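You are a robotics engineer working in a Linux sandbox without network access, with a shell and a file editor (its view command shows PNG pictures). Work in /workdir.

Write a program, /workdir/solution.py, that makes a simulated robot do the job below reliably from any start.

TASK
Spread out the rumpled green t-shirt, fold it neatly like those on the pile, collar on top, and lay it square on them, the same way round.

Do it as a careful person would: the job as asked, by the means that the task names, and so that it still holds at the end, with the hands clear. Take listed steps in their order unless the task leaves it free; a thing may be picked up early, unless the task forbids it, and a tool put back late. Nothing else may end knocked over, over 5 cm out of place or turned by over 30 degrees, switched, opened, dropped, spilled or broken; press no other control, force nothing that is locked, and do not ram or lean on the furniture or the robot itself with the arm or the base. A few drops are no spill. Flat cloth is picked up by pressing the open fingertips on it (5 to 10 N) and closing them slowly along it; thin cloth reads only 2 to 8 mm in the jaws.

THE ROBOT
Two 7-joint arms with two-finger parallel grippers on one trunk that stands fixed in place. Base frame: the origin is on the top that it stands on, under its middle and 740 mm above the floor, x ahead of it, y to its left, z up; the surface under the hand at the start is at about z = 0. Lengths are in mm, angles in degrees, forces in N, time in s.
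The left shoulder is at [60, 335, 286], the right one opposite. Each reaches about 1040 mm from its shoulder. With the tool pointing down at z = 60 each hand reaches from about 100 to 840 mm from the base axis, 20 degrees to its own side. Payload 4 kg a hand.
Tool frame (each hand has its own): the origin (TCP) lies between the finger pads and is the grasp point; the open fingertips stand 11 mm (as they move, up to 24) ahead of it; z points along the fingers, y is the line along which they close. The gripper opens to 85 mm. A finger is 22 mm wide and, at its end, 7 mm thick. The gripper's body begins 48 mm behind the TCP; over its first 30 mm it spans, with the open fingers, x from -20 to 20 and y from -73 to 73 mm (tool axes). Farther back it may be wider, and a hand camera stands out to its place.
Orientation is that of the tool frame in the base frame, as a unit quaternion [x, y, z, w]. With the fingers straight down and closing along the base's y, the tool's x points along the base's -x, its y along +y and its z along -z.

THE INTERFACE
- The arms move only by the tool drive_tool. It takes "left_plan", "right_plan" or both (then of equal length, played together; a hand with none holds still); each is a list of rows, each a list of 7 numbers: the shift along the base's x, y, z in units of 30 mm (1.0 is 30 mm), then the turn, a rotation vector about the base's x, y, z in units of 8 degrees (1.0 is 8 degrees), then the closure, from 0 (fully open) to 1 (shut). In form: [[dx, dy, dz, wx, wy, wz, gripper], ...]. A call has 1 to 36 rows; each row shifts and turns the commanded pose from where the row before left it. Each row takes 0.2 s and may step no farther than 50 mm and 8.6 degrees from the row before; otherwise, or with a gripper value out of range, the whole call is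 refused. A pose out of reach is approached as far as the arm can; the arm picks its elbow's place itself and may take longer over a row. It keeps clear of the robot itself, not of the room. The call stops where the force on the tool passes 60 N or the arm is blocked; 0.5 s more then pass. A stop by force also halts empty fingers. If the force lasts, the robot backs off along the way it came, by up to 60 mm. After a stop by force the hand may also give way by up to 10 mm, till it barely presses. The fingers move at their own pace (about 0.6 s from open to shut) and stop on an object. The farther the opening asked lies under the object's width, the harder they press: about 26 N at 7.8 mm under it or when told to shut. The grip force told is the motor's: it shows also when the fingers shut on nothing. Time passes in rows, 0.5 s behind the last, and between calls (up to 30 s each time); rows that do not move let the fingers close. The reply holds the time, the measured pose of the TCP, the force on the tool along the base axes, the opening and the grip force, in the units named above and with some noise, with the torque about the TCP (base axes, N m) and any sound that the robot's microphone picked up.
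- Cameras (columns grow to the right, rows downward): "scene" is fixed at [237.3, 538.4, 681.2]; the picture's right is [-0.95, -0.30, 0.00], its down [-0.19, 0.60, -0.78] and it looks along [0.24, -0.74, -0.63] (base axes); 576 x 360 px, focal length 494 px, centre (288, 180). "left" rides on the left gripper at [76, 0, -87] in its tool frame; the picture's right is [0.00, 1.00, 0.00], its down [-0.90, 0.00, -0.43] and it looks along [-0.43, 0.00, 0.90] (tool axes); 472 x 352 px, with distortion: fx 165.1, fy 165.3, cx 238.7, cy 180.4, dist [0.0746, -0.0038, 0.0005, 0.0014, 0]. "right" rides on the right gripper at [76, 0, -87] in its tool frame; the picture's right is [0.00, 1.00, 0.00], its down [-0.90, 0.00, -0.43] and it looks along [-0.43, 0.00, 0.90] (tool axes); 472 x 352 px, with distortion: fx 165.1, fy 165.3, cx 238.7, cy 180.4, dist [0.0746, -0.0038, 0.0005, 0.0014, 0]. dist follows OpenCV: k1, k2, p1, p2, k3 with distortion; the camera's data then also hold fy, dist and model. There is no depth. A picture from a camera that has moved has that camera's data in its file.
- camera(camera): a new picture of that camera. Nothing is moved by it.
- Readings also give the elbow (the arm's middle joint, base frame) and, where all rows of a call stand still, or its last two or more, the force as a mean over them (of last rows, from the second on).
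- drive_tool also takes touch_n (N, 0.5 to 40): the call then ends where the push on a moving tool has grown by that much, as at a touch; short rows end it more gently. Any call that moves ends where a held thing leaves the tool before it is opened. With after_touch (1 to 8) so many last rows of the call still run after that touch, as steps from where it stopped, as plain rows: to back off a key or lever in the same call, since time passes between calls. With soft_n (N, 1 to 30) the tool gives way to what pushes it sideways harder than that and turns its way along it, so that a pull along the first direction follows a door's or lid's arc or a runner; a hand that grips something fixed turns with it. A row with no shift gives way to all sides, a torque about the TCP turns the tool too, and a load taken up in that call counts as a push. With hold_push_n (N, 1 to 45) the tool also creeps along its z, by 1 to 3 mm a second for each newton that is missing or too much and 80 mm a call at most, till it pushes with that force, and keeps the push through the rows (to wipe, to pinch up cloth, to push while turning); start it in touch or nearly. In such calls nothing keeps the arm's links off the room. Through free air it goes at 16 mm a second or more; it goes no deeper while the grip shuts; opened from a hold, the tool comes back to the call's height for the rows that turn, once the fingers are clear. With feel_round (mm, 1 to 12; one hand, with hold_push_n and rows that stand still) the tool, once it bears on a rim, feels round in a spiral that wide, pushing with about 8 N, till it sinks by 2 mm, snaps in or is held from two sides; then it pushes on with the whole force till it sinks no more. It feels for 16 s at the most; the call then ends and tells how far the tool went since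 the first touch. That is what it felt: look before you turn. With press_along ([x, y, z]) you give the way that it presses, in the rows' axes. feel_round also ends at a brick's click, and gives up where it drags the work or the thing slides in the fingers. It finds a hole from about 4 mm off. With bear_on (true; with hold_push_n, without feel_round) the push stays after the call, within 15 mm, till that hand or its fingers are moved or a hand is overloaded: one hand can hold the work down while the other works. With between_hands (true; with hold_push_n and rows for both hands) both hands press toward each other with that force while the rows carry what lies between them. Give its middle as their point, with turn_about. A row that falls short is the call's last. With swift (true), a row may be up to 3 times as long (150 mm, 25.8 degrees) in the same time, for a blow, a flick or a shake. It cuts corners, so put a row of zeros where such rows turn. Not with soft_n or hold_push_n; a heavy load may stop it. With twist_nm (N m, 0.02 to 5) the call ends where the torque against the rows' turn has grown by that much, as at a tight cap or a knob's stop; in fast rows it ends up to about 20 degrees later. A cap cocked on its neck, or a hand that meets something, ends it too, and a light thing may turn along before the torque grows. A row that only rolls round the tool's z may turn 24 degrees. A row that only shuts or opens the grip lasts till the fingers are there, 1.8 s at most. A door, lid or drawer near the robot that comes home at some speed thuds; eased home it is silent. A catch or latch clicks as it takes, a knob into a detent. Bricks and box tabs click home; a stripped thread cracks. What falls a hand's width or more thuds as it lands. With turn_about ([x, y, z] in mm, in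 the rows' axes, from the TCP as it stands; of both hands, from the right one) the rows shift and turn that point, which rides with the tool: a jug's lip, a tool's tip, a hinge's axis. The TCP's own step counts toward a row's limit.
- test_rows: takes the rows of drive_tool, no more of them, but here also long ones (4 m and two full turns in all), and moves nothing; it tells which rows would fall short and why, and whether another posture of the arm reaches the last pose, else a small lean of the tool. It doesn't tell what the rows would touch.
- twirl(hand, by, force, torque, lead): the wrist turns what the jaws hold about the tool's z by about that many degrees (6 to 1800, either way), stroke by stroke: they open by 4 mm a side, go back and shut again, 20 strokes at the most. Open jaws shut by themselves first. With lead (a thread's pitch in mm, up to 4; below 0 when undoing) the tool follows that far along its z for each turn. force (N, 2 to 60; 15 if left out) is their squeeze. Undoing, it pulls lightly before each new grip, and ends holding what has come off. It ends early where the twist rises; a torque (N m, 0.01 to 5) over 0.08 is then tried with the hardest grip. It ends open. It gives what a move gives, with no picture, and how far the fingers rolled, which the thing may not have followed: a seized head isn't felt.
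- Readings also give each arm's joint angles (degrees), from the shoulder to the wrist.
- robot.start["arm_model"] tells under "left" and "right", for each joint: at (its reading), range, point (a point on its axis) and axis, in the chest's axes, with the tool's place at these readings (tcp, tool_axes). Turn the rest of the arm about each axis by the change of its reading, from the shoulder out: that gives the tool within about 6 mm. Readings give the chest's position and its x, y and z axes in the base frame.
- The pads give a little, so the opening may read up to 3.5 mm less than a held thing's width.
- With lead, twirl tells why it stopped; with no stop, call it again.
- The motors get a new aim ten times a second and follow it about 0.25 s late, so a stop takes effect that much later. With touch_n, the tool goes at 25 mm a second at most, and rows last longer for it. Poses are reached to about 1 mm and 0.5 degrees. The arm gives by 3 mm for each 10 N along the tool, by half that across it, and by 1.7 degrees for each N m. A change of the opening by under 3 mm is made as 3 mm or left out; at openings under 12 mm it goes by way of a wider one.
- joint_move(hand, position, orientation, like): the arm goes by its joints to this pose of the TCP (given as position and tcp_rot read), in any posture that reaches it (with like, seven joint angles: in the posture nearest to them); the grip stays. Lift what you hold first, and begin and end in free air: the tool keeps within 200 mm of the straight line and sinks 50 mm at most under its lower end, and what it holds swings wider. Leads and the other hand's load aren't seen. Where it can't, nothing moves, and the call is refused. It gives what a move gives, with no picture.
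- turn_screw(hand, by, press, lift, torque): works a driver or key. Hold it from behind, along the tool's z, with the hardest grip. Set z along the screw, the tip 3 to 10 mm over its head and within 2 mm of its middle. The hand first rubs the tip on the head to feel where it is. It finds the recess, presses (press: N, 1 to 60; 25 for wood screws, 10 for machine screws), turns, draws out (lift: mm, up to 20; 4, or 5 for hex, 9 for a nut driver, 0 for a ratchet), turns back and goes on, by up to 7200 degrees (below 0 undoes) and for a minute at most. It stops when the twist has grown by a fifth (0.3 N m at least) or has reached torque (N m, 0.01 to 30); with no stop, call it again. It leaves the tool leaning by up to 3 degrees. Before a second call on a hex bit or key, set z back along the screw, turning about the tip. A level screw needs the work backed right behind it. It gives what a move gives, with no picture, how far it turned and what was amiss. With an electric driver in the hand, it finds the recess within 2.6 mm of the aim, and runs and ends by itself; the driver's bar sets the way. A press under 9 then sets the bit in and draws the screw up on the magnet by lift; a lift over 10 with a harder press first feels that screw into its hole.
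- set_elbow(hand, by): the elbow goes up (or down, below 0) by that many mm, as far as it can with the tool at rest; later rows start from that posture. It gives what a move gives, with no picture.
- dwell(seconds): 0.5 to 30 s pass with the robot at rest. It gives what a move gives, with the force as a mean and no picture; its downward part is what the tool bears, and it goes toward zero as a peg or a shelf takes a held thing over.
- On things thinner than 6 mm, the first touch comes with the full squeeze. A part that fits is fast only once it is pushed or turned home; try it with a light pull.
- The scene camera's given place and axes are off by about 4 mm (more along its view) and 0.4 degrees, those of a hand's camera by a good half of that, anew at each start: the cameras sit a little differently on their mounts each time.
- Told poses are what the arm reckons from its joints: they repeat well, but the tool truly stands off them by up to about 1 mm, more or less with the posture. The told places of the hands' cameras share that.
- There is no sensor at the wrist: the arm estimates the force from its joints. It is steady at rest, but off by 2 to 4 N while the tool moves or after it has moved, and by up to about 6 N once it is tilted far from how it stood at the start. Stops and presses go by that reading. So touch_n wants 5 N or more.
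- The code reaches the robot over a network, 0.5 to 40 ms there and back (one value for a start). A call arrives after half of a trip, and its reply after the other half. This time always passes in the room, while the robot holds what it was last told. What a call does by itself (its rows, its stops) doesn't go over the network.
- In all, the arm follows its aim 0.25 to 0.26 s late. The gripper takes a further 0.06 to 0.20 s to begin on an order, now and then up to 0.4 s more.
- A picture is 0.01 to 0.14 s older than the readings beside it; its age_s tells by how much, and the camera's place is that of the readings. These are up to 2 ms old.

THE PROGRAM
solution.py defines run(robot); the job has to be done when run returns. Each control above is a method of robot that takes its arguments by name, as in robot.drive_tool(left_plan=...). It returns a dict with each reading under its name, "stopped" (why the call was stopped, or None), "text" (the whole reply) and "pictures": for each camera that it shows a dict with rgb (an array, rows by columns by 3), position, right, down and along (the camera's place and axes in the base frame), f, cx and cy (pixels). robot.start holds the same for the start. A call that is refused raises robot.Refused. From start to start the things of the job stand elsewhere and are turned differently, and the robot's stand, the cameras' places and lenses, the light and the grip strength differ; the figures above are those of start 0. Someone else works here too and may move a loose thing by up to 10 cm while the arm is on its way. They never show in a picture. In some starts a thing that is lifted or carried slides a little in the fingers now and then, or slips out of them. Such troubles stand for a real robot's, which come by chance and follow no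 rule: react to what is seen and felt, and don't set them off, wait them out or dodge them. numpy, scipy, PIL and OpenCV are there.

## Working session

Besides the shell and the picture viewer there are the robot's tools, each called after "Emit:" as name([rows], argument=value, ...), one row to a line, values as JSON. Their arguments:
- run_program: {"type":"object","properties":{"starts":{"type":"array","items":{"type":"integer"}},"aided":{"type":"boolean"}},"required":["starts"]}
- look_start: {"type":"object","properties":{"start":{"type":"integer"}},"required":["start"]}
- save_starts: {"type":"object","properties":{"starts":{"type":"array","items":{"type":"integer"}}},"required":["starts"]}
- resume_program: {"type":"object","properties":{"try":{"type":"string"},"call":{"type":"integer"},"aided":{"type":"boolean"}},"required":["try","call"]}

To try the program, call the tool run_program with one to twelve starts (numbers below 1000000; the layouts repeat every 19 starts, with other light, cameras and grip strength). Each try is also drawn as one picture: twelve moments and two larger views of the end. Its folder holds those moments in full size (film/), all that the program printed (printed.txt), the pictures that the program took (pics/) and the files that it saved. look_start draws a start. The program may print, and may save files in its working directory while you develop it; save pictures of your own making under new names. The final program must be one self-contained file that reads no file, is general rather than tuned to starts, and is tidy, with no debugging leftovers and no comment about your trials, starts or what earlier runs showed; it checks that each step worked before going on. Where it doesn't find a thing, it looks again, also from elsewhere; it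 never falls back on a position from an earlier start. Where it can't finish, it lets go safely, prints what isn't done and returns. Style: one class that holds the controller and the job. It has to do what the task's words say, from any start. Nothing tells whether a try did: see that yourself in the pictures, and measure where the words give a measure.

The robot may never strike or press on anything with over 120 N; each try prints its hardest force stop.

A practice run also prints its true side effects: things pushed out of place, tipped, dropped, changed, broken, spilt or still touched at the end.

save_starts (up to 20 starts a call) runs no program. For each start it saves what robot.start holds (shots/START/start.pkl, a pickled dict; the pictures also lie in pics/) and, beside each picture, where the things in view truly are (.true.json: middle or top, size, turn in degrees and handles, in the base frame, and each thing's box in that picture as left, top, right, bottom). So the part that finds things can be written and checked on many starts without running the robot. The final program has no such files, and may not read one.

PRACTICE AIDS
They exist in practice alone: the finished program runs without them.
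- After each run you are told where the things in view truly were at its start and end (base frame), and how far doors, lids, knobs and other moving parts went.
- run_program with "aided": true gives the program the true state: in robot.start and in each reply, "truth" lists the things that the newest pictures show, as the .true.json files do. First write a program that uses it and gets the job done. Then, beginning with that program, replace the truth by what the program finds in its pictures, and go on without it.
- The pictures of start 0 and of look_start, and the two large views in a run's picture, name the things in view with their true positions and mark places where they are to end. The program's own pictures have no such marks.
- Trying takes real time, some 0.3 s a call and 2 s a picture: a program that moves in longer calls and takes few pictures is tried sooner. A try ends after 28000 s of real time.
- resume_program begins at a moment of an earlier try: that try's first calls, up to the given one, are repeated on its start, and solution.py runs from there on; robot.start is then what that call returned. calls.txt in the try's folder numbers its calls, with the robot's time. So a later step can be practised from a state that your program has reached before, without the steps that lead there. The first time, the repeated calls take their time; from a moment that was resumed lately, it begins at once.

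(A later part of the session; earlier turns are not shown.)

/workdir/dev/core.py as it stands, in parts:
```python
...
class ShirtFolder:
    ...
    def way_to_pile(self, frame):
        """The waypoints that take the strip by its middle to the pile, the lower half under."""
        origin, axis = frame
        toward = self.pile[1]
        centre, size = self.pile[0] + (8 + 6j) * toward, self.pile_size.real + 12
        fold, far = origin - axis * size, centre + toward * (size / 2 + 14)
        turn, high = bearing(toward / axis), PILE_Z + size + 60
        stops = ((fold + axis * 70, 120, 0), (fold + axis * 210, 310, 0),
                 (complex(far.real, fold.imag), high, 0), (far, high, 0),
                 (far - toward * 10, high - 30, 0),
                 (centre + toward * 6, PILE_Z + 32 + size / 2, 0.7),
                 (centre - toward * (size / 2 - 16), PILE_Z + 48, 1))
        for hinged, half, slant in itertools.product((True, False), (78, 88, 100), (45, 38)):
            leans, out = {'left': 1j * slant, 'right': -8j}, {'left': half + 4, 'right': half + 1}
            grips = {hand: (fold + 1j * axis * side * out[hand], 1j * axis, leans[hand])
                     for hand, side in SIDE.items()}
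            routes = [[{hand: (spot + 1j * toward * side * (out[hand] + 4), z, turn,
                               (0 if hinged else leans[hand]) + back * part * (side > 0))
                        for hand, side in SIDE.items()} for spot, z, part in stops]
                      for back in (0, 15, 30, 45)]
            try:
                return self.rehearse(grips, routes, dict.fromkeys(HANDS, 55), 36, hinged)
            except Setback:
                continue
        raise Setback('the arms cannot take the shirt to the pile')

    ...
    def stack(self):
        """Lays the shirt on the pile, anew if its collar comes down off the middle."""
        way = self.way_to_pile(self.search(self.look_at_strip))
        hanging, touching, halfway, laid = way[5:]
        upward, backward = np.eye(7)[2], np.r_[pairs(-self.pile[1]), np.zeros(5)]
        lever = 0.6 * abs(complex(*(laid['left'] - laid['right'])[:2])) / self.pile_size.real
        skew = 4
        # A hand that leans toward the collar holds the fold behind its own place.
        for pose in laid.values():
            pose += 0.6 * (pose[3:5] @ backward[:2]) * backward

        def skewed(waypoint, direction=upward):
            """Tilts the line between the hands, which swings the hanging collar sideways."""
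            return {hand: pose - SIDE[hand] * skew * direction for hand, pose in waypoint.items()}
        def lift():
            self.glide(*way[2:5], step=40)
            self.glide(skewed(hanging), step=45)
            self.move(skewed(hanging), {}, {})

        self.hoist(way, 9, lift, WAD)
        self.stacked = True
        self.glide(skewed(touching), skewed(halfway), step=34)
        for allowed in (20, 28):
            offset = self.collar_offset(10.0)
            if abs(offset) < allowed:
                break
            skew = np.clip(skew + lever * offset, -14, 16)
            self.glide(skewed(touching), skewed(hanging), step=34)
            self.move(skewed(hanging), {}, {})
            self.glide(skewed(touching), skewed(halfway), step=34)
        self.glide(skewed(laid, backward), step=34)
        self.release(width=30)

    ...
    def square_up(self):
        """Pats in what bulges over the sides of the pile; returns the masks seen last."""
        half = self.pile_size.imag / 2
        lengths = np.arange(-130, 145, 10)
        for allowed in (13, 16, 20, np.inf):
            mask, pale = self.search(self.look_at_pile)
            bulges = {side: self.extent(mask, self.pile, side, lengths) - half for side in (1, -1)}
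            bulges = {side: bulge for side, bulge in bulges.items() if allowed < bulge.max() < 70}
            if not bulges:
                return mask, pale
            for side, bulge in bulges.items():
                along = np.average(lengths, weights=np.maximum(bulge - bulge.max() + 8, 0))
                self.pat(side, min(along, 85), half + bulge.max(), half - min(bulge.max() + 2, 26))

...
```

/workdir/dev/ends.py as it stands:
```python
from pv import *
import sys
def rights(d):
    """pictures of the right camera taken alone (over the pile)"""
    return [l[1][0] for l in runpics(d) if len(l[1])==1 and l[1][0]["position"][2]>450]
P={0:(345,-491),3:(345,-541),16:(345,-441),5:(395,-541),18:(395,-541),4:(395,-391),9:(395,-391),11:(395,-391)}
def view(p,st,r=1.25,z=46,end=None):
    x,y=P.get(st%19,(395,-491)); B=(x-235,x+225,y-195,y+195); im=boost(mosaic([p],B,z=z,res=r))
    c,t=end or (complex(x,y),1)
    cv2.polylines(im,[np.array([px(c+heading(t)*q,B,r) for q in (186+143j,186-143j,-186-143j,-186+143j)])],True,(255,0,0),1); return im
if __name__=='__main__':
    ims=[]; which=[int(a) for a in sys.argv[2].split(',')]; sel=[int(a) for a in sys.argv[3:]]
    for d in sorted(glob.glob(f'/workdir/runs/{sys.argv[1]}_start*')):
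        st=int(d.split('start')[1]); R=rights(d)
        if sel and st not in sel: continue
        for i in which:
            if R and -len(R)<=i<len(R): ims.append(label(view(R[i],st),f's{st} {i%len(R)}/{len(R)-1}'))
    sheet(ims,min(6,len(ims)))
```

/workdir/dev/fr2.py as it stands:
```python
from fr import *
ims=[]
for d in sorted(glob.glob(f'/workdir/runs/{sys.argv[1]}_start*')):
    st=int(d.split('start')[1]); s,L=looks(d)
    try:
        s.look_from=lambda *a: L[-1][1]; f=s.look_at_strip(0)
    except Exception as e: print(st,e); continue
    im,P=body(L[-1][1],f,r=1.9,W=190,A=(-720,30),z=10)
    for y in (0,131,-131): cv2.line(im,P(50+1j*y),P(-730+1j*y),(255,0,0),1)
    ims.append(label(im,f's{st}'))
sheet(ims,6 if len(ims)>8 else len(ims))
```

View /workdir/dev/a.png

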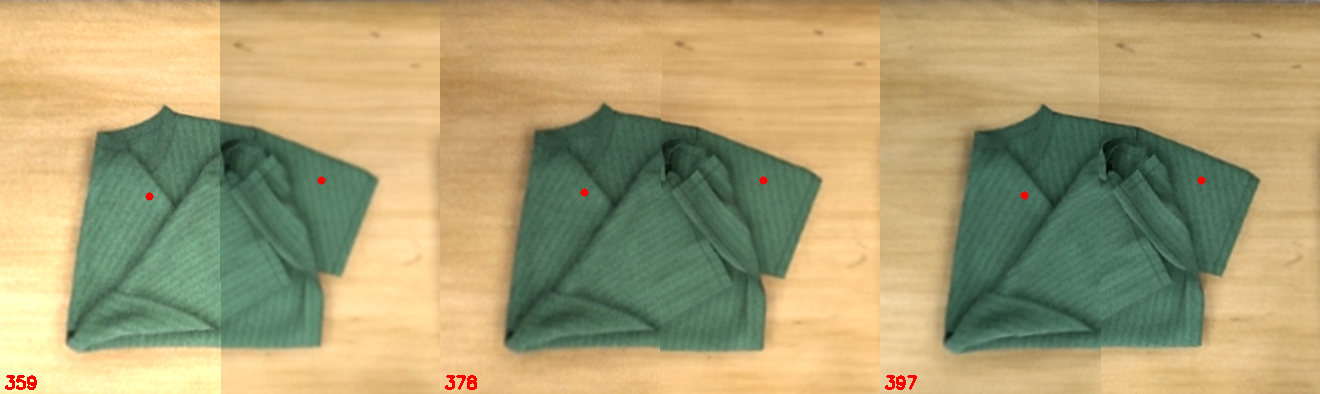

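```bash
cd /workdir/dev; python - <<'E'
s=open('core.py').read()
def rep(a,b):
    global s
    assert s.count(a)==1,a
    s=s.replace(a,b)
rep("(8 + 6j) * toward","(8 + 2j) * toward")
rep("for allowed in (20, 28):","for allowed in (18, 28):")
rep("lever = 0.6 * abs(","lever = 0.45 * abs(")
rep("np.clip(skew + lever * offset, -14, 16)","np.clip(skew + lever * offset, -6, 13)")
rep("for allowed in (13, 16, 20, np.inf):","for allowed in (12, 16, 20, np.inf):")
open('core.py','w').write(s)
E
diff core_064.py core.py; awk 'length>100' core.py; python -m pyflakes core.py 2>/dev/null; python mock.py core.py 066_start398 | tail -2; cp core.py ../solution.py
```

```text
829c829
<         centre, size = self.pile[0] + 9 * toward, self.pile_size.real + 12
---
>         centre, size = self.pile[0] + (8 + 2j) * toward, self.pile_size.real + 12
837c837
<         for half, hinged, slant in itertools.product((78, 100), (True, False), (45, 38)):
---
>         for hinged, half, slant in itertools.product((True, False), (78, 88, 100), (45, 38)):
883c883
<         lever = 0.6 * abs(complex(*(laid['left'] - laid['right'])[:2])) / self.pile_size.real
---
>         lever = 0.45 * abs(complex(*(laid['left'] - laid['right'])[:2])) / self.pile_size.real
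901c901
<         for allowed in (16, 26):
---
>         for allowed in (18, 28):
905c905
<             skew = np.clip(skew + lever * offset, -14, 16)
---
>             skew = np.clip(skew + lever * offset, -6, 13)
930c930
<         for allowed in (11, 16, 20, np.inf):
---
>         for allowed in (12, 16, 20, np.inf):
The shirt lies folded on the pile.
  t 137 calls 77
```

Emit:
run_program(starts=[402,403,404,405,406,407,408,409,410,411,412,413])

```text
start 402: the program ran to its end; ended at 159 s after 78 calls; force stops 0; side effects: none; picture: runs/067_start402/film.png
truly, at the start (base frame, mm): green t-shirt middle [306.0, -22.0, 9.0], its own corners (two of the hem, then the upper outer ends) [[229.0, -146.0, 10.0], [388.0, -112.0, 38.0], [363.0, -299.0, 1.0], [209.0, -42.0, 7.0]], the middle of its top edge [525.0, 50.0, 2.0], 39% lying open; folded green t-shirt middle [345.0, -541.0, 29.0], turned -89.0 degrees; folded green t-shirt middle [363.0, -548.0, 9.0], turned -91.0 degrees
truly, at the end (base frame, mm): green t-shirt middle [340.0, -543.0, 54.0], its own corners (two of the hem, then the upper outer ends) [[459.0, -449.0, 59.0], [443.0, -614.0, 43.0], [446.0, -575.0, 43.0], [434.0, -493.0, 54.0]], the middle of its top edge [528.0, -534.0, 41.0], 30% lying open
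truly, parts that move: plant carton left top flap turns from 90 (shut) to 0 (open) degrees: 0 at the start, 0 to 0 on the way, 0 at the end; plant carton front top flap turns from 90 (shut) to 0 (open) degrees: 0 at the start, 0 to 0 on the way, 0 at the end; plant carton left wall turns from 90 (shut) to 0 (open) degrees: 2 at the start, 2 to 2 on the way, 2 at the end
Left side untidy, right side untidy.
Left side open, right side open.
Left side folded, right side open.
Left side folded, right side folded.
The shirt lies folded on the pile.

start 403: the program ran to its end; ended at 178 s after 89 calls; force stops 0; side effects: none; picture: runs/067_start403/film.png
truly, at the start (base frame, mm): green t-shirt middle [353.0, 100.0, 9.0], its own corners (two of the hem, then the upper outer ends) [[284.0, -29.0, 10.0], [441.0, 16.0, 38.0], [427.0, -173.0, 1.0], [257.0, 73.0, 7.0]], the middle of its top edge [567.0, 186.0, 2.0], 39% lying open; folded green t-shirt middle [395.0, -391.0, 29.0], turned -89.0 degrees; folded green t-shirt middle [413.0, -398.0, 9.0], turned -91.0 degrees
truly, at the end (base frame, mm): green t-shirt middle [385.0, -388.0, 53.0], its own corners (two of the hem, then the upper outer ends) [[509.0, -290.0, 42.0], [487.0, -437.0, 55.0], [482.0, -389.0, 46.0], [484.0, -333.0, 46.0]], the middle of its top edge [575.0, -374.0, 41.0], 28% lying open
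truly, parts that move: plant carton left top flap turns from 90 (shut) to 0 (open) degrees: 0 at the start, 0 to 0 on the way, 0 at the end; plant carton front top flap turns from 90 (shut) to 0 (open) degrees: 0 at the start, 0 to 0 on the way, 0 at the end; plant carton left wall turns from 90 (shut) to 0 (open) degrees: 2 at the start, 2 to 2 on the way, 2 at the end
Left side untidy, right side untidy.
Left side sleeve in, right side open.
Left side open, right side open.
Left side folded, right side open.
Left side folded, right side folded.
The shirt lies folded on the pile.

start 404: the program ran to its end; ended at 190 s after 89 calls; force stops 0; side effects: none; picture: runs/067_start404/film.png
truly, at the start (base frame, mm): green t-shirt middle [390.0, -33.0, 9.0], its own corners (two of the hem, then the upper outer ends) [[303.0, -150.0, 10.0], [465.0, -130.0, 38.0], [423.0, -314.0, 1.0], [291.0, -45.0, 7.0]], the middle of its top edge [615.0, 19.0, 2.0], 39% lying open; folded green t-shirt middle [395.0, -541.0, 29.0], turned -89.0 degrees; folded green t-shirt middle [413.0, -548.0, 9.0], turned -91.0 degrees
truly, at the end (base frame, mm): green t-shirt middle [389.0, -539.0, 52.0], its own corners (two of the hem, then the upper outer ends) [[513.0, -466.0, 44.0], [518.0, -606.0, 46.0], [491.0, -587.0, 45.0], [485.0, -493.0, 44.0]], the middle of its top edge [576.0, -537.0, 41.0], 29% lying open
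Left side untidy, right side untidy.
Left side sleeve in, right side open.
Left side open, right side open.
Left side folded, right side open.
Left side folded, right side folded.
The shirt lies folded on the pile.

start 405: the program ran to its end; ended at 139 s after 73 calls; force stops 0; side effects: none; picture: runs/067_start405/film.png
truly, at the start (base frame, mm): green t-shirt middle [377.0, 4.0, 9.0], its own corners (two of the hem, then the upper outer ends) [[340.0, -137.0, 10.0], [483.0, -58.0, 38.0], [513.0, -244.0, 1.0], [290.0, -44.0, 7.0]], the middle of its top edge [566.0, 137.0, 2.0], 39% lying open
truly, at the end (base frame, mm): green t-shirt middle [383.0, -488.0, 52.0], its own corners (two of the hem, then the upper outer ends) [[497.0, -418.0, 51.0], [496.0, -566.0, 43.0], [486.0, -506.0, 45.0], [482.0, -453.0, 46.0]], the middle of its top edge [581.0, -471.0, 41.0], 30% lying open; folded green t-shirt middle [395.0, -491.0, 29.0], turned -89.0 degrees; folded green t-shirt middle [413.0, -498.0, 9.0], turned -91.0 degrees
Left side untidy, right side untidy.
Left side open, right side open.
Left side folded, right side open.
Left side folded, right side folded.
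The shirt lies folded on the pile.

start 406: the program ran to its end; ended at 161 s after 79 calls; force stops 0; side effects: none; picture: runs/067_start406/film.png
truly, at the start (base frame, mm): green t-shirt middle [379.0, 38.0, 9.0], its own corners (two of the hem, then the upper outer ends) [[282.0, -72.0, 10.0], [445.0, -65.0, 38.0], [388.0, -245.0, 1.0], [279.0, 34.0, 7.0]], the middle of its top edge [607.0, 72.0, 2.0], 39% lying open
truly, at the end (base frame, mm): green t-shirt middle [380.0, -491.0, 53.0], its own corners (two of the hem, then the upper outer ends) [[498.0, -418.0, 45.0], [502.0, -549.0, 45.0], [474.0, -529.0, 45.0], [468.0, -446.0, 50.0]], the middle of its top edge [569.0, -477.0, 41.0], 29% lying open; folded green t-shirt middle [395.0, -491.0, 29.0], turned -89.0 degrees; folded green t-shirt middle [413.0, -498.0, 9.0], turned -91.0 degrees
Left side untidy, right side untidy.
Left side sleeve in, right side open.
Left side open, right side open.
Left side folded, right side open.
Left side folded, right side folded.
The shirt lies folded on the pile.

start 407: the program ran to its end; ended at 141 s after 70 calls; force stops 0; side effects: none; picture: runs/067_start407/film.png
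truly, at the start (base frame, mm): green t-shirt middle [356.0, 41.0, 9.0], its own corners (two of the hem, then the upper outer ends) [[294.0, -92.0, 10.0], [449.0, -38.0, 38.0], [446.0, -227.0, 1.0], [261.0, 9.0, 7.0]], the middle of its top edge [564.0, 140.0, 2.0], 39% lying open; folded green t-shirt middle [395.0, -491.0, 29.0], turned -89.0 degrees; folded green t-shirt middle [413.0, -498.0, 9.0], turned -91.0 degrees
truly, at the end (base frame, mm): green t-shirt middle [375.0, -494.0, 56.0], its own corners (two of the hem, then the upper outer ends) [[507.0, -413.0, 54.0], [472.0, -549.0, 51.0], [471.0, -535.0, 42.0], [463.0, -462.0, 46.0]], the middle of its top edge [568.0, -477.0, 41.0], 29% lying open; folded green t-shirt middle [395.0, -491.0, 29.0], turned -89.0 degrees; folded green t-shirt middle [413.0, -498.0, 9.0], turned -91.0 degrees
Left side untidy, right side untidy.
Left side open, right side open.
Left side folded, right side open.
Left side folded, right side folded.
The shirt lies folded on the pile.

start 408: the program ran to its end; ended at 149 s after 65 calls; force stops 0; side effects: none; picture: runs/067_start408/film.png
truly, at the start (base frame, mm): green t-shirt middle [406.0, 117.0, 9.0], its own corners (two of the hem, then the upper outer ends) [[323.0, -4.0, 10.0], [484.0, 23.0, 38.0], [450.0, -163.0, 1.0], [307.0, 101.0, 7.0]], the middle of its top edge [628.0, 178.0, 2.0], 39% lying open; folded green t-shirt middle [395.0, -391.0, 29.0], turned -89.0 degrees; folded green t-shirt middle [413.0, -398.0, 9.0], turned -91.0 degrees
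truly, at the end (base frame, mm): green t-shirt middle [382.0, -384.0, 53.0], its own corners (two of the hem, then the upper outer ends) [[464.0, -229.0, 27.0], [485.0, -435.0, 43.0], [487.0, -406.0, 42.0], [489.0, -328.0, 48.0]], the middle of its top edge [574.0, -372.0, 41.0], 29% lying open; folded green t-shirt middle [395.0, -391.0, 29.0], turned -89.0 degrees; folded green t-shirt middle [413.0, -398.0, 9.0], turned -91.0 degrees
Left side untidy, right side untidy.
Left side open, right side open.
Left side folded, right side open.
Left side folded, right side folded.
The shirt lies folded on the pile.

start 409: the program ran to its end; ended at 173 s after 84 calls; force stops 0; side effects: none; picture: runs/067_start409/film.png
truly, at the start (base frame, mm): green t-shirt middle [402.0, 8.0, 9.0], its own corners (two of the hem, then the upper outer ends) [[371.0, -136.0, 10.0], [510.0, -50.0, 38.0], [548.0, -235.0, 1.0], [317.0, -44.0, 7.0]], the middle of its top edge [585.0, 148.0, 2.0], 39% lying open; folded green t-shirt middle [395.0, -491.0, 29.0], turned -89.0 degrees; folded green t-shirt middle [413.0, -498.0, 9.0], turned -91.0 degrees
truly, at the end (base frame, mm): green t-shirt middle [382.0, -494.0, 53.0], its own corners (two of the hem, then the upper outer ends) [[495.0, -423.0, 57.0], [497.0, -560.0, 52.0], [478.0, -526.0, 44.0], [485.0, -440.0, 46.0]], the middle of its top edge [568.0, -495.0, 41.0], 29% lying open; folded green t-shirt middle [395.0, -491.0, 29.0], turned -89.0 degrees; folded green t-shirt middle [413.0, -498.0, 9.0], turned -91.0 degrees
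truly, parts that move: plant carton left top flap turns from 90 (shut) to 0 (open) degrees: 0 at the start, 0 to 0 on the way, 0 at the end; plant carton front top flap turns from 90 (shut) to 0 (open) degrees: 0 at the start, 0 to 0 on the way, 0 at the end; plant carton left wall turns from 90 (shut) to 0 (open) degrees: 2 at the start, 2 to 2 on the way, 2 at the end
Left side untidy, right side untidy.
Left side sleeve in, right side open.
Left side open, right side open.
Left side folded, right side open.
Left side folded, right side folded.
The shirt lies folded on the pile.

start 410: the program ran to its end; ended at 171 s after 77 calls; force stops 0; side effects: none; picture: runs/067_start410/film.png
truly, at the start (base frame, mm): green t-shirt middle [410.0, 139.0, 9.0], its own corners (two of the hem, then the upper outer ends) [[324.0, 20.0, 10.0], [486.0, 44.0, 38.0], [448.0, -141.0, 1.0], [311.0, 125.0, 7.0]], the middle of its top edge [633.0, 197.0, 2.0], 39% lying open; folded green t-shirt middle [395.0, -391.0, 29.0], turned -89.0 degrees
truly, at the end (base frame, mm): green t-shirt middle [377.0, -392.0, 54.0], its own corners (two of the hem, then the upper outer ends) [[489.0, -291.0, 45.0], [484.0, -459.0, 41.0], [482.0, -431.0, 43.0], [456.0, -354.0, 49.0]], the middle of its top edge [571.0, -384.0, 41.0], 29% lying open
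truly, parts that move: plant carton left top flap turns from 90 (shut) to 0 (open) degrees: 0 at the start, 0 to 0 on the way, 0 at the end; plant carton front top flap turns from 90 (shut) to 0 (open) degrees: 0 at the start, 0 to 0 on the way, 0 at the end; plant carton left wall turns from 90 (shut) to 0 (open) degrees: 2 at the start, 2 to 2 on the way, 2 at the end
Left side untidy, right side untidy.
Left side sleeve in, right side open.
Left side open, right side open.
Left side folded, right side open.
Left side folded, right side folded.
The shirt lies folded on the pile.

start 411: the program ran to its end; ended at 171 s after 84 calls; force stops 0; side effects: none; picture: runs/067_start411/film.png
truly, at the start (base frame, mm): green t-shirt middle [434.0, 36.0, 9.0], its own corners (two of the hem, then the upper outer ends) [[335.0, -73.0, 10.0], [499.0, -68.0, 38.0], [440.0, -248.0, 1.0], [335.0, 33.0, 7.0]], the middle of its top edge [663.0, 67.0, 2.0], 39% lying open; folded green t-shirt middle [395.0, -491.0, 29.0], turned -89.0 degrees
truly, at the end (base frame, mm): green t-shirt middle [386.0, -493.0, 54.0], its own corners (two of the hem, then the upper outer ends) [[514.0, -420.0, 46.0], [491.0, -557.0, 44.0], [490.0, -511.0, 40.0], [471.0, -459.0, 44.0]], the middle of its top edge [575.0, -483.0, 41.0], 30% lying open
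truly, parts that move: plant carton left top flap turns from 90 (shut) to 0 (open) degrees: 0 at the start, 0 to 0 on the way, 0 at the end; plant carton front top flap turns from 90 (shut) to 0 (open) degrees: 0 at the start, 0 to 0 on the way, 0 at the end; plant carton left wall turns from 90 (shut) to 0 (open) degrees: 2 at the start, 2 to 2 on the way, 2 at the end
Left side untidy, right side untidy.
Left side sleeve in, right side open.
Left side open, right side open.
Left side folded, right side open.
Left side folded, right side folded.
The shirt lies folded on the pile.

start 412: the program ran to its end; ended at 170 s after 86 calls; force stops 0; side effects: none; picture: runs/067_start412/film.png
truly, at the start (base frame, mm): green t-shirt middle [342.0, 33.0, 9.0], its own corners (two of the hem, then the upper outer ends) [[320.0, -112.0, 10.0], [453.0, -18.0, 38.0], [504.0, -200.0, 1.0], [260.0, -25.0, 7.0]], the middle of its top edge [515.0, 185.0, 2.0], 39% lying open; folded green t-shirt middle [395.0, -491.0, 29.0], turned -89.0 degrees; folded green t-shirt middle [413.0, -498.0, 9.0], turned -91.0 degrees
truly, at the end (base frame, mm): green t-shirt middle [384.0, -491.0, 53.0], its own corners (two of the hem, then the upper outer ends) [[506.0, -414.0, 46.0], [493.0, -556.0, 46.0], [487.0, -520.0, 47.0], [478.0, -434.0, 45.0]], the middle of its top edge [575.0, -483.0, 41.0], 29% lying open; folded green t-shirt middle [395.0, -491.0, 29.0], turned -89.0 degrees; folded green t-shirt middle [413.0, -498.0, 9.0], turned -91.0 degrees
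truly, parts that move: plant carton left top flap turns from 90 (shut) to 0 (open) degrees: 0 at the start, 0 to 0 on the way, 0 at the end; plant carton front top flap turns from 90 (shut) to 0 (open) degrees: 0 at the start, 0 to 0 on the way, 0 at the end; plant carton left wall turns from 90 (shut) to 0 (open) degrees: 2 at the start, 2 to 2 on the way, 2 at the end
Left side untidy, right side untidy.
Left side sleeve in, right side open.
Left side open, right side open.
Left side folded, right side open.
Left side folded, right side folded.
The shirt lies folded on the pile.

start 413: the program ran to its end; ended at 173 s after 84 calls; force stops 0; side effects: none; picture: runs/067_start413/film.png
truly, at the start (base frame, mm): green t-shirt middle [380.0, 16.0, 9.0], its own corners (two of the hem, then the upper outer ends) [[311.0, -113.0, 10.0], [468.0, -68.0, 38.0], [455.0, -257.0, 1.0], [284.0, -11.0, 7.0]], the middle of its top edge [594.0, 102.0, 2.0], 39% lying open; folded green t-shirt middle [395.0, -491.0, 29.0], turned -89.0 degrees; folded green t-shirt middle [413.0, -498.0, 9.0], turned -91.0 degrees
truly, at the end (base frame, mm): green t-shirt middle [377.0, -496.0, 53.0], its own corners (two of the hem, then the upper outer ends) [[504.0, -417.0, 43.0], [483.0, -553.0, 52.0], [480.0, -534.0, 47.0], [468.0, -470.0, 48.0]], the middle of its top edge [573.0, -496.0, 41.0], 29% lying open; folded green t-shirt middle [395.0, -491.0, 29.0], turned -89.0 degrees; folded green t-shirt middle [413.0, -498.0, 9.0], turned -91.0 degrees
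truly, parts that move: plant carton left top flap turns from 90 (shut) to 0 (open) degrees: 0 at the start, 0 to 0 on the way, 0 at the end; plant carton front top flap turns from 90 (shut) to 0 (open) degrees: 0 at the start, 0 to 0 on the way, 0 at the end; plant carton left wall turns from 90 (shut) to 0 (open) degrees: 2 at the start, 2 to 2 on the way, 2 at the end
Left side untidy, right side untidy.
Left side sleeve in, right side open.
Left side open, right side open.
Left side folded, right side open.
Left side folded, right side folded.
The shirt lies folded on the pile.
```

```bash
cd /workdir/dev; cmp core.py ../solution.py && cmp ../solution.py ../runs/067_start413/solution.py && echo same; cp core.py core_067.py; python me.py 067; python cf.py 067; python fr2.py 067; cp a.png b.png; python ends.py 067 -1
```

```text
same
           far  near nearm  Lmax  Rmax  Lmid  Rmid    Lf    Rf     W   Len
     402     8   -15    -7     2     7    -4    -3   -13   -10   296   373
     403     1    -2    -0    -0     8    -4     1   -14   -17   294   373
     404    12   -10    -8     5     8     1    -4    -7   -12   299   376
     405    15    -1     3     0    13    -2     2    -9   -11   299   390
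     406     3    -1     2     4     9    -7    -2   -13   -10   299   377
     407     0    -1     5    -6    14   -11     2   -14    -6   294   377
     408     9    -2     3    11     5    -6    -3    -9   -10   302   384
     409     5    -1    -0    -4    10    -6     2   -14    -9   292   377
     410     3     1     3    -2    12    -9     5   -11   -10   296   378
     411    11    -8    -6    10     5     3    -4    -3   -14   301   377
     412    12   -10    -8     7    10     0    -1    -6   -14   303   376
     413    11    -1     5    -3    12    -5     5   -12    -6   295   388
median       9    -1     1     1     9    -4     0   -12   -10   298   377
402 3 half [18] 12 y202 t9  laid 0 y180 t3  end 2 y180
403 4 half [] 14 y199 t-3  laid 10 y178 t5  end 16 y178
404 5 half [-22] -6 y210 t25  laid 0 y181 t6  end -2 y181
405 6 half [] 12 y201 t4  laid 16 y185 t-5  end 12 y185
406 7 half [] 4 y201 t23  laid 6 y173 t13  end 6 y173
407 8 half [] 6 y201 t-2  laid 6 y173 t3  end 4 y173
408 9 half [] 8 y199 t1  laid 12 y179 t-0  end 12 y179
409 10 half [] -10 y203 t39  laid -10 y172 t24  end -12 y173
410 11 half [] -4 y202 t24  laid -2 y175 t11  end 0 y174
411 12 half [] 6 y202 t9  laid 0 y180 t5  end 4 y180
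412 13 half [] 6 y205 t2  laid -2 y181 t11  end 0 y181
413 14 half [] -10 y202 t18  laid -16 y176 t14  end -12 y176
```

View /workdir/dev/a.png

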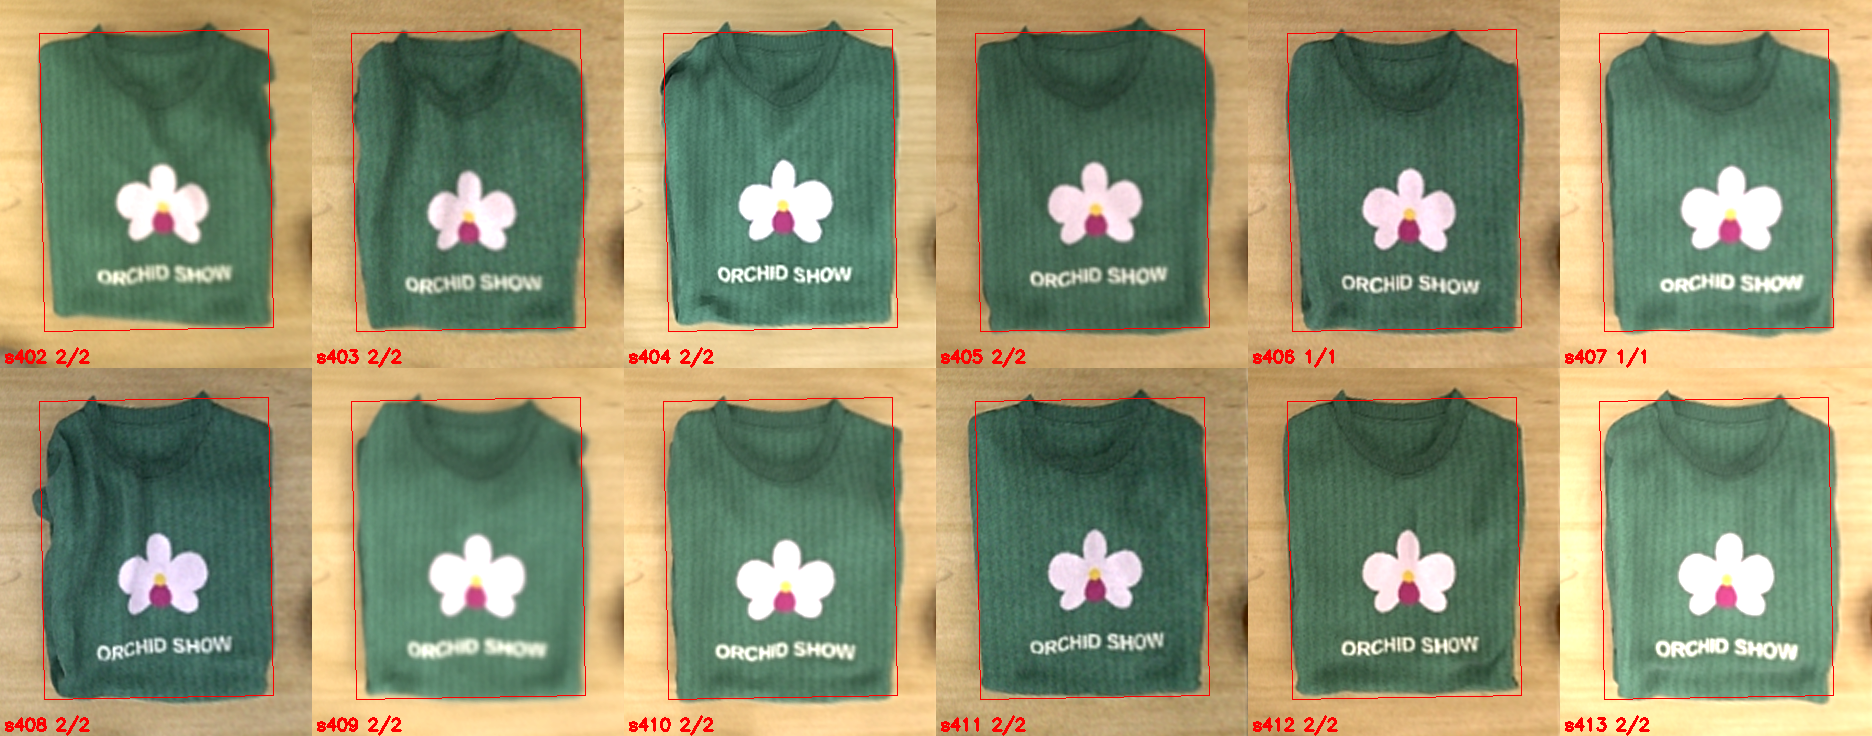

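View /workdir/dev/b.png

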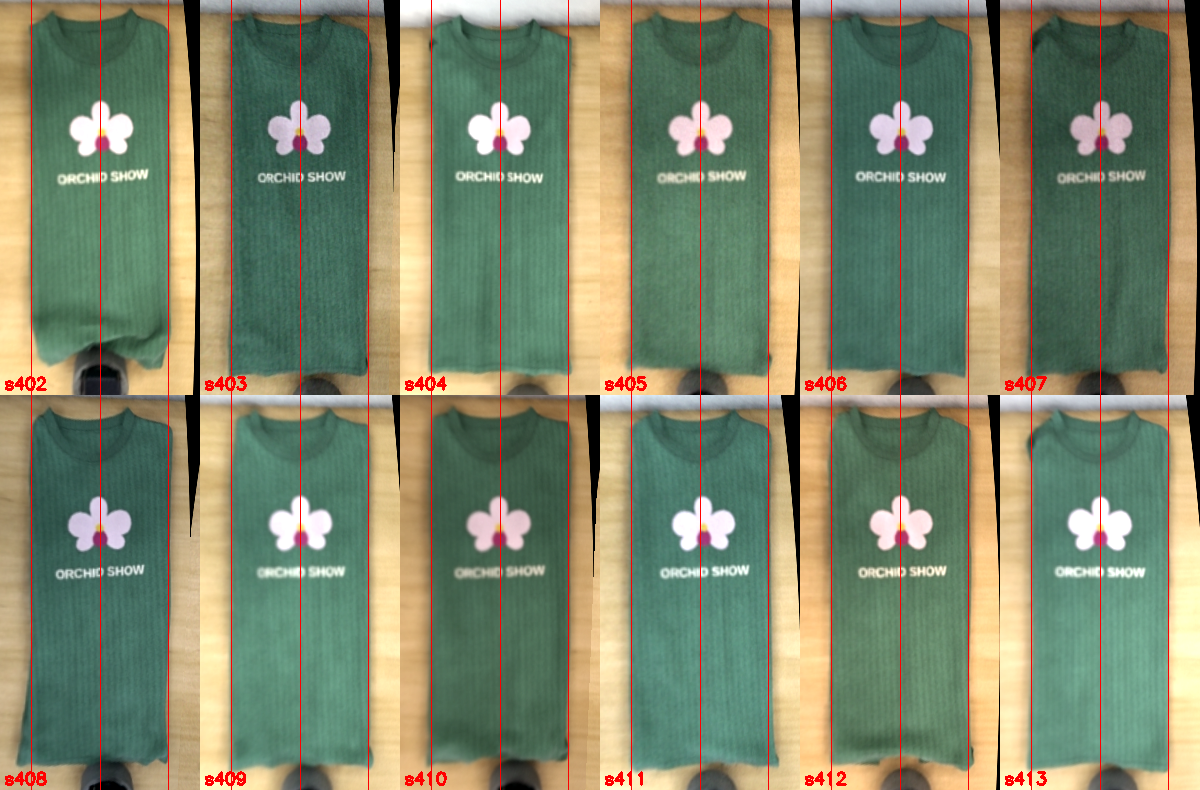

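```bash
cd /workdir && cmp solution.py dev/core_067.py && echo same && python3 -m py_compile solution.py && wc -l solution.py && grep -nE "^class |^def |open\(|pickle|truth|imwrite|\.save\(" solution.py
```

```text
same
1008 solution.py
47:class Setback(Exception):
51:def heading(degrees):
55:def bearing(vector):
59:def unit(vector):
63:def pairs(points):
67:def tilt(lean):
72:def attitude(pose):
76:def angles(turn, near):
84:class ShirtFolder:
1000:def run(robot):
```

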